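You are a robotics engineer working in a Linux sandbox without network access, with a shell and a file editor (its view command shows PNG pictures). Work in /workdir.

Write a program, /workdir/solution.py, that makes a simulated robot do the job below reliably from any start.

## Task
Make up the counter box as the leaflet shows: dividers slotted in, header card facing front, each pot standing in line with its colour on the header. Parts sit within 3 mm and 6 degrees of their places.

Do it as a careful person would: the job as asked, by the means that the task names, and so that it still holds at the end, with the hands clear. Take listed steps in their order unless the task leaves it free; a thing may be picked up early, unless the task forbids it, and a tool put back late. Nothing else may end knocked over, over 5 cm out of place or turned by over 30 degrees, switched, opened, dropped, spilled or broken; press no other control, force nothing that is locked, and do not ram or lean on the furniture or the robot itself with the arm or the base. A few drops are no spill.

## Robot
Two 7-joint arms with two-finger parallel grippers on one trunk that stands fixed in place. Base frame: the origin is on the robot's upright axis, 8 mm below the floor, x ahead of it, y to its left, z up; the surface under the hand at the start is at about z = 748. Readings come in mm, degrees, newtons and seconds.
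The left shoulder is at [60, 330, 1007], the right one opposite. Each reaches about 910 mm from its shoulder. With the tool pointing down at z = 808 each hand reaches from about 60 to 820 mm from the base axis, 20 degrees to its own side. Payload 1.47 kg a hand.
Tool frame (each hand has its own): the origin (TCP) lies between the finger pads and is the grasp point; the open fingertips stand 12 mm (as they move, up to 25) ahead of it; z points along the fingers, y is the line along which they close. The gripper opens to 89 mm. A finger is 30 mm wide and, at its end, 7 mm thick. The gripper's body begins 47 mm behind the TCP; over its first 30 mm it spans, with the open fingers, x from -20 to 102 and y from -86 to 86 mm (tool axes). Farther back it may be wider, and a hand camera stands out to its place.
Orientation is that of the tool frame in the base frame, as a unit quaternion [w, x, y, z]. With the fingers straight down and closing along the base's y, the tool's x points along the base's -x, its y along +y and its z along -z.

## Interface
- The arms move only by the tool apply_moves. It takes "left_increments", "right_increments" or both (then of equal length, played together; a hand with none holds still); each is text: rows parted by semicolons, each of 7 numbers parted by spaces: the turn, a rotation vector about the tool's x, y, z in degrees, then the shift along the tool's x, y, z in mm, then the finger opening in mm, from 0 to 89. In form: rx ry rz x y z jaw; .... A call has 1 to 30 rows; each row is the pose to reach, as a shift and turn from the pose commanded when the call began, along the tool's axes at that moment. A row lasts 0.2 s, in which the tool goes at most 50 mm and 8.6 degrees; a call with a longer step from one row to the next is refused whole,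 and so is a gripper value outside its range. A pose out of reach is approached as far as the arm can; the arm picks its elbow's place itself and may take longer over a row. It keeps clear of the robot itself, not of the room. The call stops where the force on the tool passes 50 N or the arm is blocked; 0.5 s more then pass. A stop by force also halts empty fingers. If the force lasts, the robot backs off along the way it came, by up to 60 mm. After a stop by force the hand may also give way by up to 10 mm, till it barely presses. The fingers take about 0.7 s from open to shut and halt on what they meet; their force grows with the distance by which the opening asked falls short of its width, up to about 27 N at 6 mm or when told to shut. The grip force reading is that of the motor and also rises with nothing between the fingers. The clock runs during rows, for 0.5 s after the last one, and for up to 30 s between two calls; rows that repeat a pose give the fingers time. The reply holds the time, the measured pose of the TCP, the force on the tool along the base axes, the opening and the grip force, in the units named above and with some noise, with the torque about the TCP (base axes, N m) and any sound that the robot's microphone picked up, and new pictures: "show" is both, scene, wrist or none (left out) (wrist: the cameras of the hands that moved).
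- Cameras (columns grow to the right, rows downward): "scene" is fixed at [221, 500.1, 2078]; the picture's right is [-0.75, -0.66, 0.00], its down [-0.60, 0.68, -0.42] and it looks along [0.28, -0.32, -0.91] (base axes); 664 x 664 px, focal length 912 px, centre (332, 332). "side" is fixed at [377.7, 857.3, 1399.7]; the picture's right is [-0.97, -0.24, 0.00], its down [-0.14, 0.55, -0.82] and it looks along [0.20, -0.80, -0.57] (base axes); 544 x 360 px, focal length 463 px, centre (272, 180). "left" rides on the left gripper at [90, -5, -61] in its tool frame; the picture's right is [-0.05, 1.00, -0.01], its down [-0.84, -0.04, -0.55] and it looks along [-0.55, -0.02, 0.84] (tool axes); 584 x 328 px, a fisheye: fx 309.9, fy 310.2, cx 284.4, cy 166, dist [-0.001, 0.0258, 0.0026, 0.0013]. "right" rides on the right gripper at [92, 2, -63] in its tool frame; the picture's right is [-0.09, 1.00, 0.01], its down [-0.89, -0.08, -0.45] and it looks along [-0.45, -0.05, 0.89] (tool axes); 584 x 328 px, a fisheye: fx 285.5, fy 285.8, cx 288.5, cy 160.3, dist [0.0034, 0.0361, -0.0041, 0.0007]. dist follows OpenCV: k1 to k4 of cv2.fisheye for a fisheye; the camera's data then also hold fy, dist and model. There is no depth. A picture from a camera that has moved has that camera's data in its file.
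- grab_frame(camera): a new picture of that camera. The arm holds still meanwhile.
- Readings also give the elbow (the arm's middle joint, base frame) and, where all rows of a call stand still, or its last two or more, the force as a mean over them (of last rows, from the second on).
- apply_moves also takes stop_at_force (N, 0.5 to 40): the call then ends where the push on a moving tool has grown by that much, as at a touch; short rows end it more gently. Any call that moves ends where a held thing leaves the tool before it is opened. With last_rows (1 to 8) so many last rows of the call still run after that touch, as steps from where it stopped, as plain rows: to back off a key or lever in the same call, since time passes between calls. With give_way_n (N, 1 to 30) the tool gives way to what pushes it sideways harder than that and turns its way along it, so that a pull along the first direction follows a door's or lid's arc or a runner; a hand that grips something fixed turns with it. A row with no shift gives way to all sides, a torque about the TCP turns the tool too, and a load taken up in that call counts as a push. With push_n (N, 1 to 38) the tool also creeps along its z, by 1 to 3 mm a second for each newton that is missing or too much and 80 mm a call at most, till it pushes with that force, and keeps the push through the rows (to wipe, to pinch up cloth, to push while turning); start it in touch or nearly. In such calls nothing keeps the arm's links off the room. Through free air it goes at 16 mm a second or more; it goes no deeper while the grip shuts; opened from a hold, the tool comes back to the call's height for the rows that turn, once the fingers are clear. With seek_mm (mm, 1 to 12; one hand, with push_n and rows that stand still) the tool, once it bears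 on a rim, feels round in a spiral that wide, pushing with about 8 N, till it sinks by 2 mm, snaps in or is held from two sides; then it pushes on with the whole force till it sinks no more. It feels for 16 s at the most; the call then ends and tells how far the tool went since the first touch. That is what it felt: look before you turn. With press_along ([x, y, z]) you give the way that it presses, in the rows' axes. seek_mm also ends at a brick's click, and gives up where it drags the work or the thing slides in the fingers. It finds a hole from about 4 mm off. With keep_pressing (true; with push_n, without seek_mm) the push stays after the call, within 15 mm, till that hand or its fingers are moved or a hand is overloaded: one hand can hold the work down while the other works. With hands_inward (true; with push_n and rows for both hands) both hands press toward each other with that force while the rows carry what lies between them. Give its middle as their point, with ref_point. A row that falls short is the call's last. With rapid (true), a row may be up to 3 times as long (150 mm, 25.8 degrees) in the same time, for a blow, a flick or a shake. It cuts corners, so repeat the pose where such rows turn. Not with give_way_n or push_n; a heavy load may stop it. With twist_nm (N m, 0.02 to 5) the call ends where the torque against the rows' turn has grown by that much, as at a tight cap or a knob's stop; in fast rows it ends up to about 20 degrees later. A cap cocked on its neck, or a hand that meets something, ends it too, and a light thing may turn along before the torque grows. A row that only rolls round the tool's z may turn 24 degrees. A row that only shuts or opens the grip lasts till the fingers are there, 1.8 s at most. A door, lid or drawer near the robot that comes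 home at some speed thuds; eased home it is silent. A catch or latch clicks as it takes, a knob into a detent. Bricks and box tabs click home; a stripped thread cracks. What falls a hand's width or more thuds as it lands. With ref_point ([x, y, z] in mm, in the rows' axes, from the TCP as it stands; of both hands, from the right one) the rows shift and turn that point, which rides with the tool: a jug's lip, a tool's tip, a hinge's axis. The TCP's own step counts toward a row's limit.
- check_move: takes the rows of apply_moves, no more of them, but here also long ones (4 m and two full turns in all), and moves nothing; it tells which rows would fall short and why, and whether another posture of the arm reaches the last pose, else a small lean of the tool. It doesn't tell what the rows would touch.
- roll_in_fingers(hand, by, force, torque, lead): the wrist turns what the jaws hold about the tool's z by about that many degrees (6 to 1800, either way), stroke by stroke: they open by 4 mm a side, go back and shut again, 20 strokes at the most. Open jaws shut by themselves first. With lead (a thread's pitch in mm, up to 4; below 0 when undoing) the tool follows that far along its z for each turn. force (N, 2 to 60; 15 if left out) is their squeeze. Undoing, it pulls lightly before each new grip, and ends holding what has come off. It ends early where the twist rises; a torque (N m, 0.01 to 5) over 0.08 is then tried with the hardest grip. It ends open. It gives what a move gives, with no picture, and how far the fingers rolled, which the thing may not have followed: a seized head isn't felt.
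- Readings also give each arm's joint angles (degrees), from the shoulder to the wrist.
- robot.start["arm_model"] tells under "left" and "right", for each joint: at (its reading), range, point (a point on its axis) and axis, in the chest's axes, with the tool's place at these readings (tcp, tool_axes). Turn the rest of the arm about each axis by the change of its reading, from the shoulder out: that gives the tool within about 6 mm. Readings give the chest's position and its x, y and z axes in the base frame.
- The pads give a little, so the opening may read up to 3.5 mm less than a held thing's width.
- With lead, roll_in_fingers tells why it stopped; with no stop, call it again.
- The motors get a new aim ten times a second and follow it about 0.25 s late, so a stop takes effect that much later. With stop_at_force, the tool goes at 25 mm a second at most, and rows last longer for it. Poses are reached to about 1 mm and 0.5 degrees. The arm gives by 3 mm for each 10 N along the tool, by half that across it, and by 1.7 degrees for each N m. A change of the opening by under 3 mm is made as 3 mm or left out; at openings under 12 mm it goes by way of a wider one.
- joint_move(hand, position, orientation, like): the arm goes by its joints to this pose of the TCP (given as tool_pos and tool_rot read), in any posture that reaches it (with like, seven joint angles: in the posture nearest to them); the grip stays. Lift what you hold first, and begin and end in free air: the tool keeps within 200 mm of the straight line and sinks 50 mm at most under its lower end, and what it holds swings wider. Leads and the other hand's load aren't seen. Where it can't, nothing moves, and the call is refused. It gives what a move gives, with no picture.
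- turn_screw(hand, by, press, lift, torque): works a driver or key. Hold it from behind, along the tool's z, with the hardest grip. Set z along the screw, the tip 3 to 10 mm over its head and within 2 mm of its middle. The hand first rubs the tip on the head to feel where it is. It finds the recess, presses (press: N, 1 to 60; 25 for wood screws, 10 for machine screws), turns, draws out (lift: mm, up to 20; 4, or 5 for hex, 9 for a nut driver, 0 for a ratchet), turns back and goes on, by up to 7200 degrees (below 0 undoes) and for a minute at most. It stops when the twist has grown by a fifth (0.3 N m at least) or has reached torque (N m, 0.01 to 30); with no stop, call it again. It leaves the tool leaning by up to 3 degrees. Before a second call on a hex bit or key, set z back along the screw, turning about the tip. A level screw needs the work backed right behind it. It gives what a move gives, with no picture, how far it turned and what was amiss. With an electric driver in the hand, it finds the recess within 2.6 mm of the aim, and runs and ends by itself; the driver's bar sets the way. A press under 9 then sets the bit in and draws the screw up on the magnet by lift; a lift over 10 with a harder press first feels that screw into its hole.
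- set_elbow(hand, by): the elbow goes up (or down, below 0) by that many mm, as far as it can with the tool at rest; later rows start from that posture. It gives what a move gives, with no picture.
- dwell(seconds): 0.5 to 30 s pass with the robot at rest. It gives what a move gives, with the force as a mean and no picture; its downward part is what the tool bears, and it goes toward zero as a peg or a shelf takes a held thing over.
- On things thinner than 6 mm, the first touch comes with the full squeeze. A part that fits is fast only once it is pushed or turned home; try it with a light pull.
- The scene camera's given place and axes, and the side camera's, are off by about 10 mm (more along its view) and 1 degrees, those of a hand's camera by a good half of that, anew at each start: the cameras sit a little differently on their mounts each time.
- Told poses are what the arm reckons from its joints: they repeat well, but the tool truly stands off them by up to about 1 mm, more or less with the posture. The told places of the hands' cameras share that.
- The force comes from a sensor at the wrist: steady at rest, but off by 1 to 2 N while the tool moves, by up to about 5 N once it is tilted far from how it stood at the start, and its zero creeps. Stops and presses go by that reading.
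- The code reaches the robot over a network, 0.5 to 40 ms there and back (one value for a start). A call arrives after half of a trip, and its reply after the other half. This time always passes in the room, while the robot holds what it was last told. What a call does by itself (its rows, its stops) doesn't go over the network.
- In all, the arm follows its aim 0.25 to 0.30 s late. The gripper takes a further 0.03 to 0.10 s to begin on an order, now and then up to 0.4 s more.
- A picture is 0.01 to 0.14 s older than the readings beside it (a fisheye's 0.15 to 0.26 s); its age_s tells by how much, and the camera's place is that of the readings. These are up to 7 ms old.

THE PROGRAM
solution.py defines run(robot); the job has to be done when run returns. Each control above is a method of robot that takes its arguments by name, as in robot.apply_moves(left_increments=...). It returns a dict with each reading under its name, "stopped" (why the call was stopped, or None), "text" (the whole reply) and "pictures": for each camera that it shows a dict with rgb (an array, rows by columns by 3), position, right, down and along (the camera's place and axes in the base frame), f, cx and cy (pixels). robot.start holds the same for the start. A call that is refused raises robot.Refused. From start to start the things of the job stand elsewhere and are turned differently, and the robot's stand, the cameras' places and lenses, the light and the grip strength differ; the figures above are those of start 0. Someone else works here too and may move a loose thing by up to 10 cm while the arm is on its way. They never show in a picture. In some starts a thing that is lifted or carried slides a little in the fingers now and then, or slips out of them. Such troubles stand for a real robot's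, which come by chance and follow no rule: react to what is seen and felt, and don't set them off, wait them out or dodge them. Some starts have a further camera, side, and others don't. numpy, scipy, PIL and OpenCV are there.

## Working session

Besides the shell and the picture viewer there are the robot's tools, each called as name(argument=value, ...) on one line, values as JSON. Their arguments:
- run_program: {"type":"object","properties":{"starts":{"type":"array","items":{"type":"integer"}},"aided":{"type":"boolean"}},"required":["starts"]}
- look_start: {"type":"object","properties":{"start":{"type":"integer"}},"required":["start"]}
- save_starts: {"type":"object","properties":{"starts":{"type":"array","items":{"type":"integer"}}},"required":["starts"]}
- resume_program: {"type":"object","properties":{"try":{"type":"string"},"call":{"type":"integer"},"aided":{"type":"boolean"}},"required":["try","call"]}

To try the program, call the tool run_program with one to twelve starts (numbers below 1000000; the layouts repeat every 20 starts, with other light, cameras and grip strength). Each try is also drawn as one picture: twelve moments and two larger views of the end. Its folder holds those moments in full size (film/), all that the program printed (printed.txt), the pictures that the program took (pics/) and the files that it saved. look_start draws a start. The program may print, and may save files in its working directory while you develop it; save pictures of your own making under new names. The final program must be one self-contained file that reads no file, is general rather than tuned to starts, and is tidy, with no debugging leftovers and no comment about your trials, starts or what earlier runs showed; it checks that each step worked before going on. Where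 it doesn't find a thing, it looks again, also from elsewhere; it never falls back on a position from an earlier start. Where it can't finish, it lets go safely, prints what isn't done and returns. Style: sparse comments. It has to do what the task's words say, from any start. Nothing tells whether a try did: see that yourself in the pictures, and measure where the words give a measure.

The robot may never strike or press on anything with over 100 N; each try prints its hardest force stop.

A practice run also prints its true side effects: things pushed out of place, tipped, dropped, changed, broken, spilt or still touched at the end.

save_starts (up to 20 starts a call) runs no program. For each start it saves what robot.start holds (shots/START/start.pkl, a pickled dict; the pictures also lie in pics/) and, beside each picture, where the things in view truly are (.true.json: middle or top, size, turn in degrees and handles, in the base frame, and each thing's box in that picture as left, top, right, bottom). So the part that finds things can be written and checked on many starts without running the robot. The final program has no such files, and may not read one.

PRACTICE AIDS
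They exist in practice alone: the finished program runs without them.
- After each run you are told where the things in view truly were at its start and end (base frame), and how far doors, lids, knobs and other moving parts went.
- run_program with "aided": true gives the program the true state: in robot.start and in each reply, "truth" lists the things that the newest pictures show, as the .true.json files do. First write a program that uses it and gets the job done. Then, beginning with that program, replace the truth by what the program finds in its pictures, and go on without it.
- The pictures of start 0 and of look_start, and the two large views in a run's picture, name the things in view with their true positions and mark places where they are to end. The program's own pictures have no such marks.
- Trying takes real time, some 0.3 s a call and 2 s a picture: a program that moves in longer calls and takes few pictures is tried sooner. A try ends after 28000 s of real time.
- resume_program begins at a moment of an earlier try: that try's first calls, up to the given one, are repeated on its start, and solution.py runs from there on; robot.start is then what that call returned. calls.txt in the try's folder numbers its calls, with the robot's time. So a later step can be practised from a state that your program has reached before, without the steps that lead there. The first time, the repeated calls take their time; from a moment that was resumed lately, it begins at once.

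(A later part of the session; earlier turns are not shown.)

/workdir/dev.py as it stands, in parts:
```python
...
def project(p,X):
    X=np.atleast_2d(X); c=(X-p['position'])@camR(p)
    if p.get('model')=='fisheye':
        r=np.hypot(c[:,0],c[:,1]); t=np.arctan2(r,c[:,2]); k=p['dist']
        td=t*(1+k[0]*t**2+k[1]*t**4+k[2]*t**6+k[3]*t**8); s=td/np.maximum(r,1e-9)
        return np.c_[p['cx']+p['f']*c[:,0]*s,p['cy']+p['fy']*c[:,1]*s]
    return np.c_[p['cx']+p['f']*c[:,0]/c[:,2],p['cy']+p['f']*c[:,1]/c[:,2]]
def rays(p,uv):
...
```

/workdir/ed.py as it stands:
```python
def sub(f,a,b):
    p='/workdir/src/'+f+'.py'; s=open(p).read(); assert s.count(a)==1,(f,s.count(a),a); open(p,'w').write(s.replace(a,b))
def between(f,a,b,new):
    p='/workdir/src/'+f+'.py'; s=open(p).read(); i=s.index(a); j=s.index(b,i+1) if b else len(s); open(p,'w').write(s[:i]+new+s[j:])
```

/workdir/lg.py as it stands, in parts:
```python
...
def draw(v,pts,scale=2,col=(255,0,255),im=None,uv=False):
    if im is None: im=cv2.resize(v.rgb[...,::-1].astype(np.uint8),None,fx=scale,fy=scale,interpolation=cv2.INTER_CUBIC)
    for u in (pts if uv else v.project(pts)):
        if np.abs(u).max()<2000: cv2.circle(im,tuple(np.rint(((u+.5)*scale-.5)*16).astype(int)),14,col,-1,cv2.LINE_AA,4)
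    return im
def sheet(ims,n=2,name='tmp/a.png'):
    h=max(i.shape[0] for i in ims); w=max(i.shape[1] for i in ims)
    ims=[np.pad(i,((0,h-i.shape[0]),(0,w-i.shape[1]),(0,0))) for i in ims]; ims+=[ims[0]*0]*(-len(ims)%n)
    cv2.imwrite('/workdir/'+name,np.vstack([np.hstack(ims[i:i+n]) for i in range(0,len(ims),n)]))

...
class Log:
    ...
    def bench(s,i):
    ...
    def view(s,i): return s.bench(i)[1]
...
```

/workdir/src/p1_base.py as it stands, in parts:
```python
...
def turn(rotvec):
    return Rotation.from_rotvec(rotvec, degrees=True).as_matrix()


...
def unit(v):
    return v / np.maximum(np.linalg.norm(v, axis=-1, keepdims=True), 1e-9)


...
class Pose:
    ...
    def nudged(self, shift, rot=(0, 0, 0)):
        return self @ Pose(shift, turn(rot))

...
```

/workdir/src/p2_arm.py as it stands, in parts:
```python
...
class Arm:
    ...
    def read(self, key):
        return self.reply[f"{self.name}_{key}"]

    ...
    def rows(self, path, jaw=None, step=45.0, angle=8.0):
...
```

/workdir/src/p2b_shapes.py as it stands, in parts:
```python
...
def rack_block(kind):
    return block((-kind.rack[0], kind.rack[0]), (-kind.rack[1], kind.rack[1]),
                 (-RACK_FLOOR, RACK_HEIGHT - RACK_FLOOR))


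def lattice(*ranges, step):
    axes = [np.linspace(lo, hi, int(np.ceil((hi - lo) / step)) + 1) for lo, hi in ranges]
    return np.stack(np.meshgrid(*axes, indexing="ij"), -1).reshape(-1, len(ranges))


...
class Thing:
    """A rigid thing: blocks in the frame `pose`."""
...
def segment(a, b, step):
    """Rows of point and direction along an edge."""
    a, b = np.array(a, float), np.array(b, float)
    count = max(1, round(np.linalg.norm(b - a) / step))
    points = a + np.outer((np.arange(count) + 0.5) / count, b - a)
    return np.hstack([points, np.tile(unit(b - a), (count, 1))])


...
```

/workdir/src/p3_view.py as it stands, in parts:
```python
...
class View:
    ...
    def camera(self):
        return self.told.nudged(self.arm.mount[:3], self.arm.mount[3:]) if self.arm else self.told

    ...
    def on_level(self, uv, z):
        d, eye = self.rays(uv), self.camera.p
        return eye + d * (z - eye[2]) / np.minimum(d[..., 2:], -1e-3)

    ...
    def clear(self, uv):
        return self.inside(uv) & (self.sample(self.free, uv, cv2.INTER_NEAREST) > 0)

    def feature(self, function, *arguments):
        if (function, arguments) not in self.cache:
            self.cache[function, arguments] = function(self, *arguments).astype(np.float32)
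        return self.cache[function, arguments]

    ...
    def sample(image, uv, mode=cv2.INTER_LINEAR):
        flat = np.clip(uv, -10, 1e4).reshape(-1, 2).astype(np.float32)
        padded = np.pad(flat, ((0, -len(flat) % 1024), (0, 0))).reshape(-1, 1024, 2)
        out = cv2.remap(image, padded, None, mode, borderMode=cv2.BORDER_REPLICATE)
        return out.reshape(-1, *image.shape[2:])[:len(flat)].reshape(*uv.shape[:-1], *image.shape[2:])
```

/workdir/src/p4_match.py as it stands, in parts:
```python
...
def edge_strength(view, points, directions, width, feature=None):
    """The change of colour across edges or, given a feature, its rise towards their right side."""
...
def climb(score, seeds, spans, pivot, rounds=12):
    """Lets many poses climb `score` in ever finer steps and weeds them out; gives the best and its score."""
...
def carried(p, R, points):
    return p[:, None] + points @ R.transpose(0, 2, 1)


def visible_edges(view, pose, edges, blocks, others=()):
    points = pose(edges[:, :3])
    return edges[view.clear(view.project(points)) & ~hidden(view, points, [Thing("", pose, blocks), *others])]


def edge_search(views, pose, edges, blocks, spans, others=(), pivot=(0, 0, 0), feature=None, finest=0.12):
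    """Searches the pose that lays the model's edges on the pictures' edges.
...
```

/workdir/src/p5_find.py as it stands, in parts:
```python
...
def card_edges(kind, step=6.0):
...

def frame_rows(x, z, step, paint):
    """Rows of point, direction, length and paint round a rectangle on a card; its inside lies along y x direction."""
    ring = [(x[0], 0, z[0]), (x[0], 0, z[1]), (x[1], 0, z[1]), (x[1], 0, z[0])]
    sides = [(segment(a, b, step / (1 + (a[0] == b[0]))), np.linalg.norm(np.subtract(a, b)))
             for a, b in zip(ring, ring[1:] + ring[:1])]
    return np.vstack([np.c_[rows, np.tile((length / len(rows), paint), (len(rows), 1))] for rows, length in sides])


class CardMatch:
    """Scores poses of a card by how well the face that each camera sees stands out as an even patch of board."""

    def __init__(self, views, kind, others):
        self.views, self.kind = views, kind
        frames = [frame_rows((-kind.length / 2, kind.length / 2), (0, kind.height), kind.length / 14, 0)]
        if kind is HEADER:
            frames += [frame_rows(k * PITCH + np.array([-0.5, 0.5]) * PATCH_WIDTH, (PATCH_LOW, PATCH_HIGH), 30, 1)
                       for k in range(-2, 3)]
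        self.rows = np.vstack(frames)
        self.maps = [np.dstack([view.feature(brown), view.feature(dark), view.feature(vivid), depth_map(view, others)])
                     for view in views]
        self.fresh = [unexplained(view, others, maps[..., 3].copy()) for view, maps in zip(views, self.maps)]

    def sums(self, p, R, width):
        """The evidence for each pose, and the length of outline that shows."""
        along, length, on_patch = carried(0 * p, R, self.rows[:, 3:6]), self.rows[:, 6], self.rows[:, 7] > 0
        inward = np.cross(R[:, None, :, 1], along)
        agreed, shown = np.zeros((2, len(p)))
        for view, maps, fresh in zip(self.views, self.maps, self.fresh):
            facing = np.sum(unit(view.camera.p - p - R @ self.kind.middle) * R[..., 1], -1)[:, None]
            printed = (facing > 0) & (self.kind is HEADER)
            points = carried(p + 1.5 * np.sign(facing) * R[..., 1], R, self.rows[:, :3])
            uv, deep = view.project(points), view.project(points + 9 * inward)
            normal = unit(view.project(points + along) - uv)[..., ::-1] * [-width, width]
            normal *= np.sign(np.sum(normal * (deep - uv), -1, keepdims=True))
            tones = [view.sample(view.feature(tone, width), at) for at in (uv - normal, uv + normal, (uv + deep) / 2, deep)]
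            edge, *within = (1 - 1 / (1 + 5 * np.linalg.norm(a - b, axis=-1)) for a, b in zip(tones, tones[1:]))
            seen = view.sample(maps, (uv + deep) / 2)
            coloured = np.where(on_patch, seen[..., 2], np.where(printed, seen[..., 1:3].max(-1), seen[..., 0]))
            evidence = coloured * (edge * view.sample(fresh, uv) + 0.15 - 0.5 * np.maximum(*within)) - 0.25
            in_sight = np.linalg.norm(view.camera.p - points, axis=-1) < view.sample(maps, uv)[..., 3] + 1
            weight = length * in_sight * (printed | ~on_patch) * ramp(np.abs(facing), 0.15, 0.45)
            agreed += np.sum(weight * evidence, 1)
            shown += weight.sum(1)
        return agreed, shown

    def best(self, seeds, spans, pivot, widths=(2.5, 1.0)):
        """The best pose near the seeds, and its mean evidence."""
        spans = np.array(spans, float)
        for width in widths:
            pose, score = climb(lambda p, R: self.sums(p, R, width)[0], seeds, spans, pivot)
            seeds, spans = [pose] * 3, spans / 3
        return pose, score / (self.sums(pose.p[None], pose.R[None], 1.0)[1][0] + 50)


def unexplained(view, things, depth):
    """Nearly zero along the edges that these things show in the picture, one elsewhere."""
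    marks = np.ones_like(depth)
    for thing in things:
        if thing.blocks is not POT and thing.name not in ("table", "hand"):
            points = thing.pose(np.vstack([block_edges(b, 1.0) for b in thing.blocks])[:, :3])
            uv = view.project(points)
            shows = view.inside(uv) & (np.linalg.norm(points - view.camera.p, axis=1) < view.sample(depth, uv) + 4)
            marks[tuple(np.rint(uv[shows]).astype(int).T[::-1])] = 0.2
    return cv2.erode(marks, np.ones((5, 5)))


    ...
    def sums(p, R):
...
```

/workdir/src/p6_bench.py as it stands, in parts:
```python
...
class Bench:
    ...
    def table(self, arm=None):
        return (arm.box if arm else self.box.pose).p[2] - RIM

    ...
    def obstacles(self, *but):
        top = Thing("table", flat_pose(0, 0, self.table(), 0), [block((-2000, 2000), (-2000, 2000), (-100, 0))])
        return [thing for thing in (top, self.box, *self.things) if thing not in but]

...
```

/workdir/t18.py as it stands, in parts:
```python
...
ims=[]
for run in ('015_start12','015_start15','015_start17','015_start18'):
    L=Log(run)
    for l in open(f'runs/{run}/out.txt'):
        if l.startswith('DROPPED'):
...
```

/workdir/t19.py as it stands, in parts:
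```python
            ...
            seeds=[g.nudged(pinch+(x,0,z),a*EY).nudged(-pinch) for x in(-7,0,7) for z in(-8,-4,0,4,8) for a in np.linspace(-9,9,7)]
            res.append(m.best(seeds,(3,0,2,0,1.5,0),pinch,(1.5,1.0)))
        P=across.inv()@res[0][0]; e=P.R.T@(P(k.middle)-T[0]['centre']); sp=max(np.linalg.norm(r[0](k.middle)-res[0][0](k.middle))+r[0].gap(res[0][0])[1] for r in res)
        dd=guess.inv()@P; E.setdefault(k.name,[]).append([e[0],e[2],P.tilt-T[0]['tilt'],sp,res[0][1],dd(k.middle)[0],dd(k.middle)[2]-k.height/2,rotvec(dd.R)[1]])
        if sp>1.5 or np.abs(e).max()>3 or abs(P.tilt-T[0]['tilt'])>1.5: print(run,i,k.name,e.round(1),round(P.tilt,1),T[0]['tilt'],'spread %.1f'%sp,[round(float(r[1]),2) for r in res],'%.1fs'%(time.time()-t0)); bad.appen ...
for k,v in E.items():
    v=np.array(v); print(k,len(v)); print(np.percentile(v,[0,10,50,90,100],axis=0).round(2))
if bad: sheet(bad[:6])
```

View /workdir/tmp/a.png

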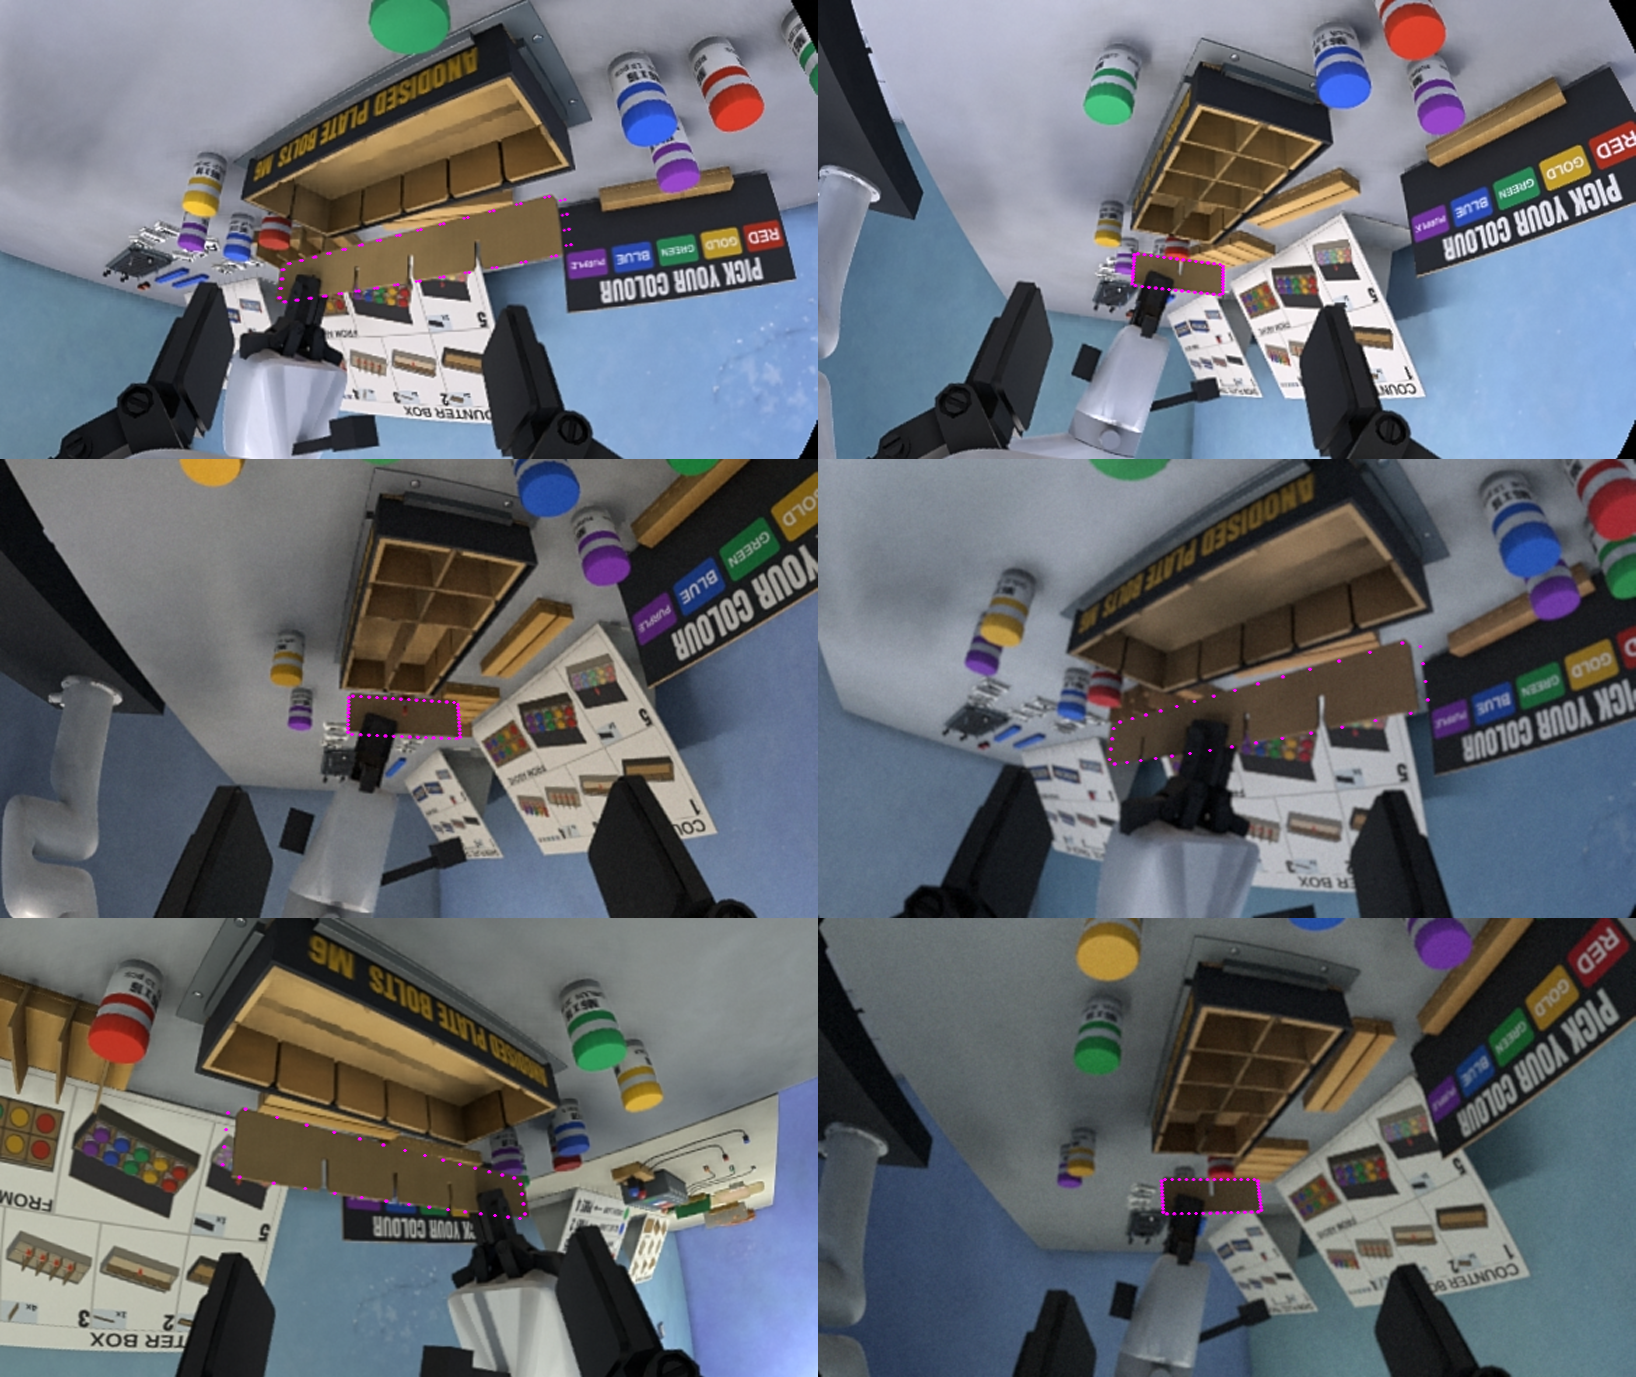

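```bash
cd /workdir && python - <<'E'
from ed import *
between('p5_find','def frame_rows','class CardMatch','''def face_rows(kind):
    """Rows of point, direction, length and paint along the borders on a card; their inside lies along y x direction."""
    def frame(x, z, step, paint):
        ring = [(x[0], 0, z[0]), (x[0], 0, z[1]), (x[1], 0, z[1]), (x[1], 0, z[0])]
        return [(a, b, step / (1 + (a[0] == b[0])), paint) for a, b in zip(ring, ring[1:] + ring[:1])]

    sides = frame((-kind.length / 2, kind.length / 2), (0, kind.height), kind.length / 14, 0)
    for x in kind.notches:
        sides += frame((x + 1.8, x - 1.8), kind.notched, 12, 0)[::2]
    for x in PITCH * np.arange(-2, 3) if kind is HEADER else ():
        sides += frame((x - PATCH_WIDTH / 2, x + PATCH_WIDTH / 2), (PATCH_LOW, PATCH_HIGH), 30, 1)
    return np.array([(*row, np.linalg.norm(np.subtract(a, b)) / len(segment(a, b, step)), paint)
                     for a, b, step, paint in sides for row in segment(a, b, step)])


''')
between('p5_find','        self.views, self.kind = views, kind\n','        self.maps =','        self.views, self.kind, self.rows = views, kind, face_rows(kind)\n')
sub('p5_find','''            seen = view.sample(maps, (uv + deep) / 2)
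''','''            seen = (view.sample(maps, uv + 1.5 * normal) + view.sample(maps, deep)) / 2
''')
sub('p5_find','0.15 - 0.5 * np.maximum','0.2 - 0.7 * np.maximum')
E
python t19.py | grep -v 015_start4
```

```text
013_start1 32 short divider [ 0.4  0.8 -1. ] 1.6 0 spread 0.1 [0.13, 0.13, 0.13] 0.5s
013_start1 34 short divider [ 0.   0.3 -0.6] 1.6 0 spread 0.2 [0.14, 0.14, 0.14] 0.5s
013_start3 46 short divider [ 0.3 -0.1  0.2] 2.3 0 spread 0.1 [0.25, 0.25, 0.25] 0.5s
013_start4 28 short divider [ 0.8 -0.4  0.2] 1.5 0 spread 0.1 [0.17, 0.17, 0.17] 0.5s
013_start4 44 short divider [ 0.4 -0.7  0.1] 2.6 0 spread 0.1 [0.23, 0.23, 0.23] 0.4s
013_start4 46 short divider [ 1.4 -0.4 -0.3] 2.1 0 spread 0.2 [0.22, 0.22, 0.22] 0.4s
013_start4 48 short divider [ 0.6 -0.3  0.2] 2.8 0 spread 0.5 [0.22, 0.22, 0.22] 0.4s
014_start11 36 short divider [-1.  -0.3  0.2] 2.9 0 spread 0.1 [0.24, 0.24, 0.24] 0.5s
014_start14 36 short divider [-0.1 -1.6  0.2] 1.5 0 spread 0.0 [0.22, 0.22, 0.22] 0.5s
014_start5 36 short divider [ 0.4 -0.1  0.5] 1.7 0 spread 0.1 [0.23, 0.23, 0.23] 0.5s
014_start8 32 short divider [0.1 0.4 3.5] 0.3 0 spread 0.1 [0.09, 0.09, 0.09] 0.5s
015_start1 34 short divider [-2.5  0.3  5.8] 5.4 16 spread 17.2 [0.0, 0.07, 0.0] 0.5s
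015_start1 36 short divider [-9.3  0.  13.5] 0.3 22 spread 0.1 [0.0, 0.0, 0.0] 0.5s
015_start1 40 short divider [-4.9 -0.1 13. ] 7.3 28 spread 0.1 [0.03, 0.03, 0.03] 0.5s
015_start9 36 short divider [1.  0.3 0.2] 2.9 0 spread 0.4 [0.18, 0.18, 0.18] 0.5s
long divider 27
[[-4.77 -0.64 -1.94  0.04  0.08 -9.49 -4.22 -6.59]
 [-0.9  -0.28 -0.2   0.05  0.1  -4.89 -1.09 -5.41]
 [ 0.83  1.25  0.3   0.09  0.21  0.91  0.04  0.02]
 [ 4.68 12.58  1.45  0.2   0.29  5.1   4.55  7.13]
 [ 6.64 14.09  2.09  1.91  0.32 10.25 12.29 10.95]]
short divider 89
[[ -9.34  -1.99 -21.68   0.04   0.    -7.77 -13.06 -10.35]
 [ -1.48  -0.73  -0.26   0.07   0.1   -1.63  -1.63  -1.68]
 [  0.14   0.37   0.46   0.15   0.18   0.08   0.19   0.09]
 [  1.26   1.68   1.55   0.4    0.28   1.88   1.44   1.46]
 [  2.34  13.51   2.92  17.18   0.3    3.08   2.62   2.72]]
header card 12
[[-0.98  0.68  0.04  0.05  0.22 -1.97 -5.9  -8.7 ]
 [-0.62  1.05  0.08  0.05  0.23 -0.46 -0.35 -0.35]
 [ 0.51  1.78  0.23  0.1   0.25  0.25  0.17 -0.15]
 [ 2.06  2.5   0.33  0.39  0.27  1.66  1.37  0.31]
 [ 2.53  2.54  0.34  0.41  0.28  5.65 17.21  3.95]]
```

```bash
cd /workdir && python - <<'E'
s=open('t19.py').read()
s=s.replace("bad.append(draw(v,np.vstack([r[0](m.rows[:,:3]) for r in res]),1.4))","bad.append(crop(v,res[0][0](m.rows[:,:3]),(across@guess)(m.rows[:,:3])))").replace("sheet(bad[:6])","sheet(bad[:9],3)")
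open('t19.py','w').write(s)
open('lg.py','a').write('')
s=open('lg.py').read()
s=s.replace("def sheet(","""def crop(v,pts,pts2=None,size=440):
    uv=v.project(pts); c=(uv.min(0)+uv.max(0))/2; sc=int(np.clip(size/(np.ptp(uv,axis=0).max()+25),1,6)); im=draw(v,pts,sc)
    if pts2 is not None: draw(v,pts2,sc,(0,255,0),im)
    return cv2.getRectSubPix(im,(size,size*2//3),tuple(c*sc))
def sheet(""",1)
open('lg.py','w').write(s)
E
python t19.py 013_start3 013_start4 014_start11 015_start9 014_start8 014_start5| head -9
```

```text
013_start3 46 short divider [ 0.3 -0.1  0.2] 2.3 0 spread 0.1 [0.25, 0.25, 0.25] 0.5s
013_start4 28 short divider [ 0.8 -0.4  0.2] 1.5 0 spread 0.1 [0.17, 0.17, 0.17] 0.5s
013_start4 44 short divider [ 0.4 -0.7  0.1] 2.6 0 spread 0.4 [0.23, 0.23, 0.23] 0.5s
013_start4 46 short divider [ 1.4 -0.4 -0.3] 2.1 0 spread 0.3 [0.22, 0.22, 0.22] 0.5s
013_start4 48 short divider [ 0.6 -0.3  0.2] 2.8 0 spread 0.6 [0.22, 0.22, 0.22] 0.5s
014_start11 36 short divider [-1.  -0.3  0.2] 2.9 0 spread 0.1 [0.24, 0.24, 0.24] 0.5s
014_start5 36 short divider [ 0.4 -0.1  0.5] 1.7 0 spread 0.2 [0.23, 0.23, 0.23] 0.5s
014_start8 32 short divider [0.1 0.4 3.5] 0.3 0 spread 0.1 [0.09, 0.09, 0.09] 0.5s
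015_start9 36 short divider [1.  0.3 0.2] 2.9 0 spread 0.3 [0.18, 0.18, 0.18] 0.5s
```

View /workdir/tmp/a.png

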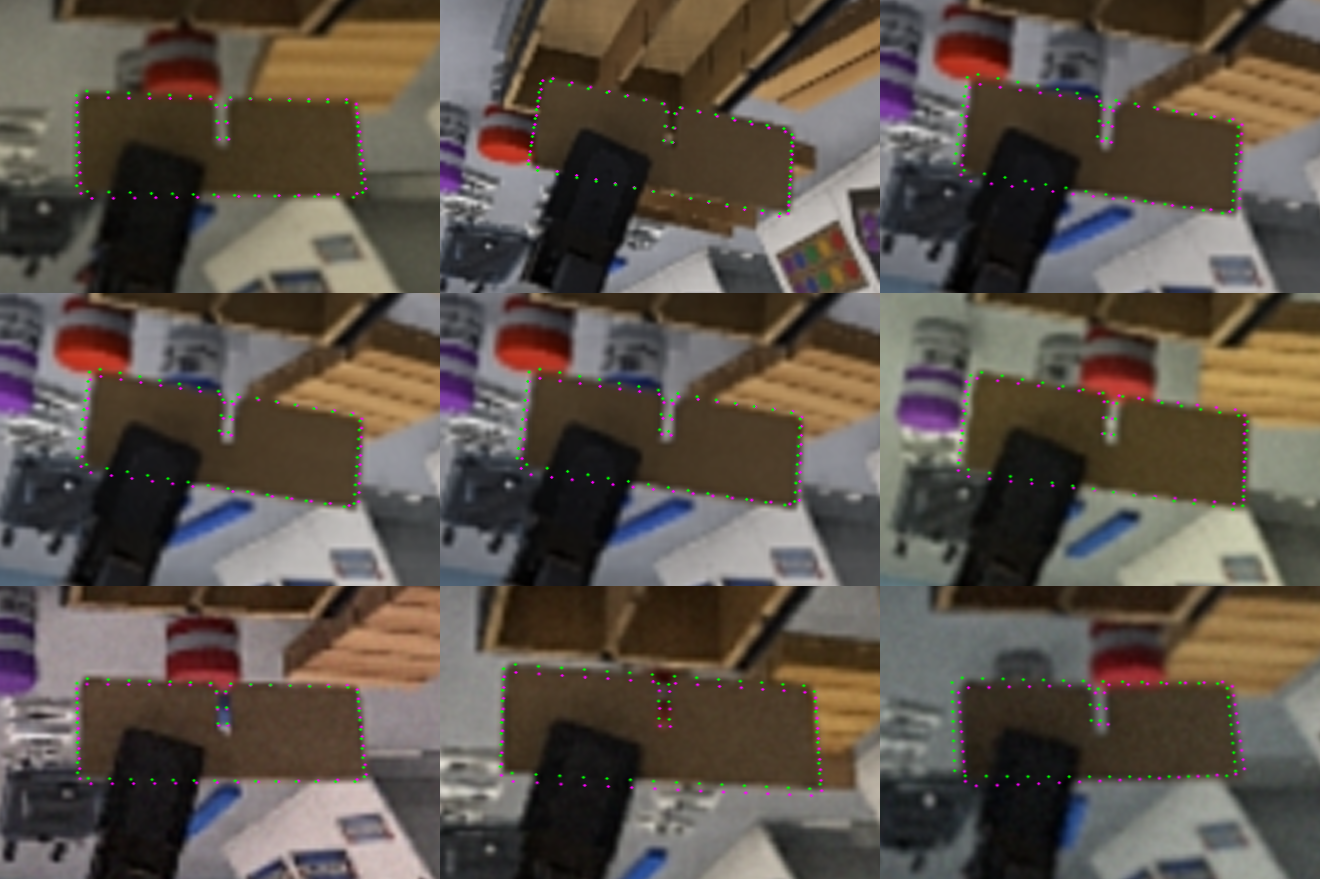

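```bash
cd /workdir && python - <<'E'
from ed import *
between('p5_find','    def best(self, seeds','def unexplained','''    def best(self, seeds, spans, pivot, width):
        """The best pose near the seeds, and its mean evidence."""
        spans = np.array(spans, float)
        pose, _ = climb(lambda p, R: self.sums(p, R, width)[0], seeds, spans, pivot)
        pose, score = climb(lambda p, R: self.sums(p, R, 1.0)[0], [pose] * 3, spans / 3, pivot)
        likeness = score / (self.sums(pose.p[None], pose.R[None], 1.0)[1][0] + 50)
        fine = np.sign(spans) * (1.9, 1.9, 1.9, 4, 220 / self.kind.length, 220 / self.kind.length)
        edges = card_edges(self.kind, self.kind.length / 28)
        return edge_search(self.views, pose, edges, [self.kind.block], fine, self.others, self.kind.middle)[0], likeness


''')
sub('p5_find','self.views, self.kind, self.rows = views, kind, face_rows(kind)','self.views, self.kind, self.others, self.rows = views, kind, others, face_rows(kind)')
s=open('t19.py').read().replace('pinch,(1.5,1.0))','pinch,1.5)'); open('t19.py','w').write(s)
E
python t19.py | grep -v 015_start4
```

```text
013_start1 46 short divider [-0.7 -0.  -0.9] 2.2 0 spread 0.1 [0.21, 0.21, 0.21] 0.6s
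015_start1 32 short divider [-1.   0.4 -1.1] 8.3 10 spread 0.4 [0.11, 0.11, 0.11] 0.7s
015_start1 34 short divider [-1.3  0.3  3.4] 10.3 16 spread 11.3 [0.0, 0.07, 0.07] 0.7s
015_start1 36 short divider [-14.2   0.   12.3] 0.8 22 spread 0.5 [0.0, 0.0, 0.0] 0.7s
015_start1 40 short divider [-1.9 -0.1  9.1] 11.7 28 spread 26.2 [0.03, 0.06, 0.06] 0.6s
long divider 27
[[-3.8  -1.26 -2.15  0.04  0.08 -9.37 -4.47 -6.75]
 [-0.89 -0.25 -0.2   0.05  0.1  -4.74 -1.2  -5.14]
 [ 0.49  1.03  0.14  0.13  0.21  0.71 -0.14  0.01]
 [ 4.62 11.93  1.46  0.16  0.29  5.22  4.03  7.02]
 [ 5.78 12.58  1.88  1.15  0.32 10.   11.19 11.05]]
short divider 89
[[-14.23  -2.22 -21.23   0.04   0.   -12.76 -16.72 -12.34]
 [ -1.27  -1.11  -0.54   0.1    0.1   -1.26  -2.29  -1.2 ]
 [ -0.16  -0.2    0.36   0.17   0.18   0.07  -0.48   0.05]
 [  1.     0.85   0.99   0.3    0.28   1.19   0.71   0.86]
 [  2.39  12.27   2.21  26.23   0.3    1.96   1.91   2.39]]
header card 12
[[-0.63 -0.19 -0.11  0.07  0.22 -1.95 -7.4  -8.79]
 [-0.47  0.09  0.07  0.11  0.23 -0.96 -1.34 -0.2 ]
 [ 0.23  0.69  0.15  0.17  0.25 -0.08 -0.86  0.01]
 [ 1.78  1.38  0.27  0.2   0.27  1.17  0.23  0.52]
 [ 2.03  1.4   0.43  0.23  0.28  6.29 16.29  3.8 ]]
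```

```bash
cd /workdir && python - <<'E'
from ed import *
sub('p5_find','''

def unexplained(''','''
    def strokes(self, view, maps, fresh, near):
        """The longest straight borders of board in a picture that no known thing accounts for, as pairs of pixels."""
        detector = cv2.createLineSegmentDetector()
        found = [detector.detect(np.uint8(np.clip(100 * view.feature(tone, 1.0)[..., k] - 300, 0, 255)))[0] for k in (0, 2)]
        ends = np.vstack([np.zeros((1, 2, 2))] + [lines.reshape(-1, 2, 2) for lines in found if lines is not None])
        run = ends[:, 1:] - ends[:, :1]
        uv, normal = ends[:, :1] + np.linspace(0.1, 0.9, 9)[:, None] * run, unit(run)[..., ::-1] * [-3, 3]
        board = np.maximum(*(view.sample(maps, uv + s * normal)[..., :1 + (self.kind is HEADER)].max(-1) for s in (-1, 1)))
        miss = np.linalg.norm(np.cross(view.rays(uv), near - view.camera.p), axis=-1)
        worth = np.mean(board * view.sample(fresh, uv) * view.clear(uv) * (miss < self.kind.length / 2 + 130), 1)
        order = np.argsort(-worth ** 2 * np.linalg.norm(run[:, 0], axis=1))[:14]
        return ends[order[worth[order] > 0.35]]

    def lines(self, near, table):
        """Strokes lifted to the heights at which the other pictures show them too, the best first."""
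        heights, steps, lines = table + lattice((0, 132), (0, 132), step=3), np.linspace(0.05, 0.95, 7)[:, None], []
        for view, maps, fresh in zip(self.views, self.maps, self.fresh):
            for stroke in self.strokes(view, maps, fresh, near):
                a, b = (view.on_level(stroke[k], heights[:, k:k + 1]) for k in (0, 1))
                length = np.linalg.norm(b - a, axis=1)
                fits = (18 < length) & (length < self.kind.length + 6) & (np.abs(b - a)[:, 2] < 0.8 * length)
                if fits.any():
                    a, b, length = a[fits, None], b[fits, None], length[fits]
                    points = a + steps * (b - a)
                    support = sum((edge_strength(other, points, unit(b - a), 1.5)
                                   * other.sample(marks * other.free, other.project(points))).mean(1)
                                  for other, marks in zip(self.views, self.fresh) if other is not view)
                    k = support.argmax()
                    lines.append((support[k] * length[k] ** 0.3, a[k, 0], b[k, 0]))
        return [line[1:] for line in sorted(lines, key=lambda line: -line[0])[:24]]

    def right_way_round(self, pose, before):
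        """Notches and print tell how the card lies; where they do not, it has turned as little as may be."""
        middle = self.kind.middle
        ways = [pose.nudged(middle, 180 * axis).nudged(-middle) for axis in (0 * EX, EX, EY, EZ)]
        agreed, _ = self.sums(np.array([way.p for way in ways]), np.array([way.R for way in ways]), 1.0)
        print('      ways',agreed.round(1))  #DEV
        return ways[np.argmax(agreed - [(way.gap(before)[1] - 90 * way.R[:, 0] @ before.R[:, 0]) / 200 for way in ways])]

    def search(self, before, table, likely):
        """Looks for the card in any pose near where it was `before`, and in the `likely` ones."""
        kind, seeds = self.kind, list(likely)
        for a, b in self.lines(before(kind.middle), table):
            x, spare = unit(b - a), max(0.0, kind.length - np.linalg.norm(b - a)) / 2
            y = unit(np.cross(EZ, x))
            edge = Pose((a + b) / 2, np.column_stack([x, y, np.cross(x, y)]))
            shifts, angles = lattice((-spare, spare), (0, 350), step=10).T
            p, R = edge(shifts[:, None] * EX), edge.R @ turn(angles[:, None] * EX)
            if kind is HEADER:
                p = np.r_[p, p, p + kind.height * R[..., 2], p + kind.height * R[..., 2]]
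                R = np.concatenate([R @ turn(180 * axis) for axis in (0 * EZ, EZ, EX, EY)])
            seeds += [Pose(p[k], R[k]) for k in np.argsort(-self.sums(p, R, 2.5)[0])[:3]]
        pose, likeness = self.best(seeds, (4, 2, 2, 5, 300 / kind.length, 300 / kind.length), kind.middle, 2.0)
        return self.right_way_round(pose, before), likeness


def unexplained(''')
E
cat > t20.py <<'E'
"""stray cards in the logged pictures"""
from lg import *
ims=[]
def racks(b,L,i):
    R=[Pose(p,R) for n,p,R in L.L[i]['things'] if n=='rack']
    return [Thing('rack',P,[rack_block(k)]) for P,k in zip(R,(HEADER,SHORT,LONG))]
cases=[]
for run in ('015_start12','015_start15','015_start17','015_start18'):
    for l in open(f'runs/{run}/out.txt'):
        if l.startswith('DROPPED'): i=int(l.split()[3]); cases.append((run,' '.join(l.split()[1:3]),list(range(i,i+6)),np.array(l[l.index('[')+1:-2].split(),float)))
cases.append(('015_start2','header card',[178,179,180,184,185,186],np.array([780,90,790])))
for run,name,ids,at in cases:
    L=Log(run); b=L.bench(ids[0])[0]; V=[L.view(i) for i in ids]
    card=min([t for t in b.things if t.name==name],key=lambda t:np.linalg.norm((t.pose.p-at)[:2])); k=card.kind
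    b.things+=racks(b,L,ids[0]); t0=time.time()
    m=CardMatch(V,k,b.obstacles(card)); t1=time.time()
    P,lk=m.search(card.pose,b.table(),[card.pose])
    T=min([t for i in ids for t in L.L[i]['truth'] if t['name']==name],key=lambda t:np.linalg.norm(t['centre']-P(k.middle)))
    print(run,name,round(lk,2),P(k.middle).round(1),round(P.yaw),round(P.tilt),'true',T['centre'],T['yaw'],T['tilt'],'%.1f %.1f s'%(t1-t0,time.time()-t1))
    ims.append(crop(V[1],P(m.rows[:,:3])))
sheet(ims,3)
E
python t20.py
```

```text
bash:  2343 Killed                     python t20.py
```

View /workdir/tmp/a.png

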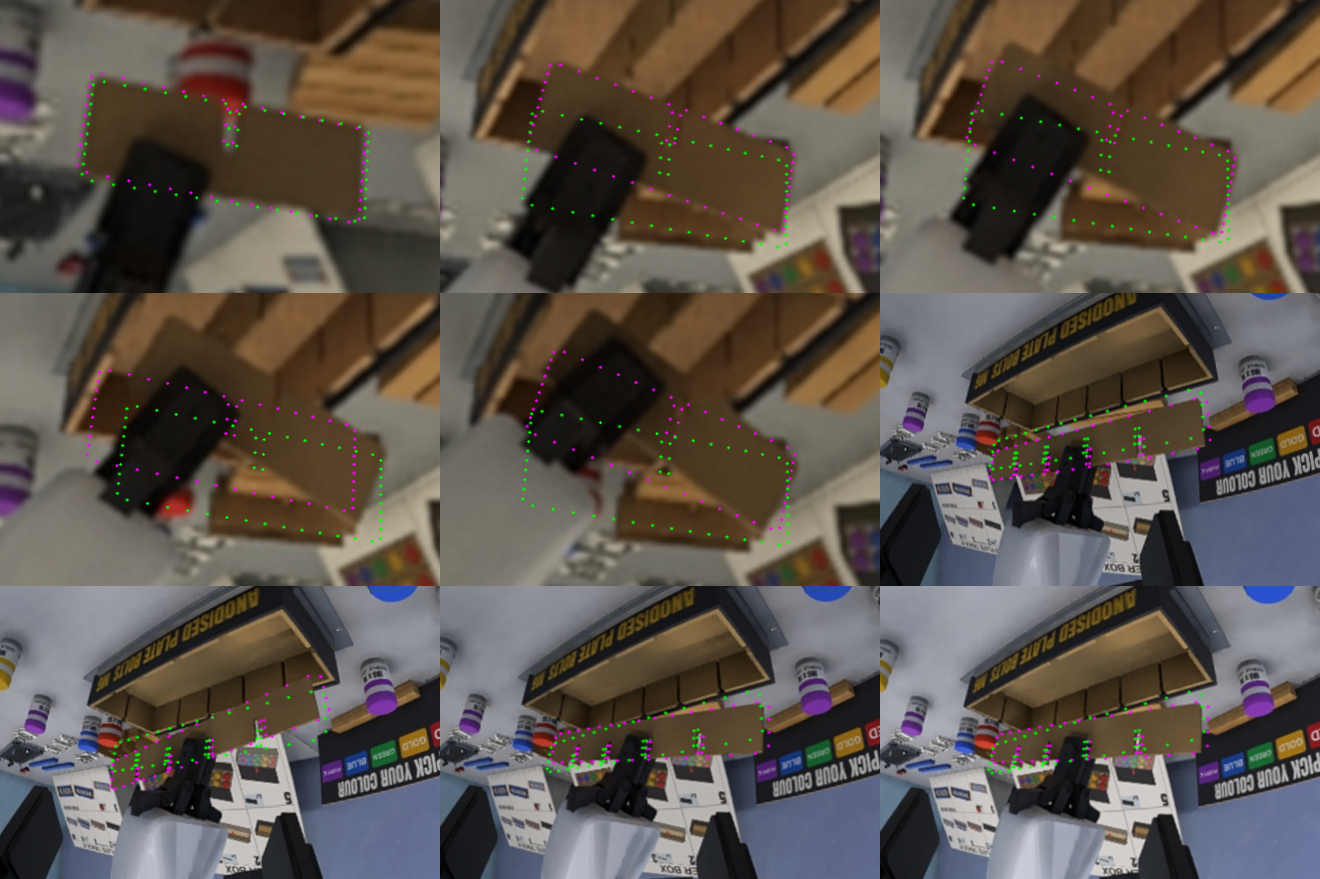

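```bash
cd /workdir && python - <<'E'
from ed import *
between('p5_find','        fine = np.sign(spans)','    def strokes','''        return self.polish(pose, spans > 0), likeness

    def polish(self, pose, free):
        kind, edges = self.kind, card_edges(self.kind, self.kind.length / 28)
        seen = [(view, visible_edges(view, pose, edges, [kind.block], self.others)) for view in self.views]

        def sharpness(p, R):
            return sum((edge_strength(view, carried(p, R, rows[:, :3]), carried(0 * p, R, rows[:, 3:]), 1.0).sum(1)
                        for view, rows in seen if len(rows)), np.zeros(len(p)))

        return climb(sharpness, [pose], free * np.array([0.7, 0.7, 0.7, 1.5, 80 / kind.length, 80 / kind.length]), kind.middle)[0]

''')
E
python t20.py | grep -v ways; python t19.py | grep -v 015_start4 > tmp/t19.txt; python t20.py | grep ways; cat tmp/t19.txt
```

```text
015_start12 short divider 0.53 [697.7 -43.5 749.9] 82 147 true [708.0, -152.0, 749.0] -156.0 89 0.5 2.0 s
015_start12 header card 0.29 [601.5 -11.2 754.7] 92 128 true [715.0, 122.0, 800.0] -79.0 31 0.5 10.8 s
015_start15 short divider 0.12 [659.5 -97.2 803.7] 86 118 true [739.0, -211.0, 783.0] 177.0 0 0.5 2.1 s
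015_start15 header card 0.1 [771.1 104.5 799.2] 84 58 true [762.0, 107.0, 790.0] -95.0 44 0.4 11.4 s
015_start17 long divider 0.07 [690.8  -3.  771.6] 87 26 true [719.0, -14.0, 755.0] 87.0 37 0.5 3.1 s
015_start17 short divider 0.05 [ 867.7 -294.4  791.1] 85 11 true [756.0, -279.0, 764.0] 152.0 0 0.4 2.1 s
015_start17 header card 0.1 [823.2 164.  825.2] -88 176 true [823.0, 163.0, 808.0] -88.0 3 0.4 11.5 s
015_start18 long divider 0.08 [671.7 -36.1 779.5] 86 50 true [745.0, -90.0, 784.0] 83.0 0 0.4 3.2 s
015_start18 short divider 0.19 [736.4 -55.4 757.9] -98 105 true [735.0, -202.0, 764.0] -159.0 82 0.4 1.9 s
015_start18 header card 0.34 [625.2 -28.2 775.2] 85 105 true [783.0, 59.0, 803.0] -83.0 22 0.4 10.3 s
015_start2 header card 0.32 [790.9  99.6 776.3] 72 75 true [791.0, 99.0, 777.0] -108.0 75 0.5 12.5 s
      ways [252.8 248.1 248.1 252.8]
      ways [ 364.8 -633.6  364.8 -773.5]
      ways [166.7 169.5 169.4 166.6]
      ways [  355.5 -2136.3   355.5 -2127.2]
      ways [218.8 263.5 263.5 218.8]
      ways [-18.5 -39.  -39.  -18.5]
      ways [ 204.  -644.1 -315.  -644.1]
      ways [-219.1 -199.3 -199.4 -219. ]
      ways [285.  263.  263.1 285. ]
      ways [  49.2 -474.9   49.2 -588.5]
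      ways [ 1207.5 -2112.   1207.5 -2108.1]
013_start1 46 short divider [-0.7 -0.  -0.9] 2.3 0 spread 0.1 [0.21, 0.21, 0.21] 0.6s
015_start1 34 short divider [-1.5  0.3  3.4] 10.5 16 spread 11.2 [0.0, 0.07, 0.07] 0.5s
015_start1 36 short divider [-12.9   0.   12.4] 0.2 22 spread 0.1 [0.0, 0.0, 0.0] 0.5s
015_start1 40 short divider [-1.6 -0.1 10. ] 10.1 28 spread 28.8 [0.03, 0.06, 0.06] 0.5s
long divider 27
[[-3.74 -1.22 -2.14  0.02  0.08 -9.4  -4.48 -6.79]
 [-0.87 -0.26 -0.17  0.04  0.1  -4.72 -1.15 -5.15]
 [ 0.41  1.03  0.17  0.08  0.21  0.7  -0.11  0.03]
 [ 4.6  12.01  1.49  0.16  0.29  5.28  4.21  7.09]
 [ 5.75 12.64  1.86  0.62  0.32  9.96 11.24 11.1 ]]
short divider 89
[[-12.9   -2.19 -21.77   0.03   0.   -11.25 -15.69 -11.53]
 [ -1.28  -0.98  -0.57   0.06   0.1   -1.28  -2.29  -1.18]
 [ -0.16  -0.22   0.33   0.1    0.18   0.03  -0.5    0.09]
 [  0.98   0.82   1.02   0.2    0.28   1.18   0.69   0.81]
 [  2.4   12.39   2.3   28.8    0.3    2.     1.89   2.16]]
header card 12
[[-0.67 -0.24 -0.16  0.05  0.22 -1.89 -7.37 -8.75]
 [-0.39  0.09  0.07  0.07  0.23 -1.01 -1.38 -0.27]
 [ 0.2   0.67  0.19  0.1   0.25 -0.04 -0.87  0.04]
 [ 1.52  1.36  0.29  0.18  0.27  1.15  0.28  0.48]
 [ 2.05  1.39  0.39  0.42  0.28  6.37 16.31  3.76]]
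```

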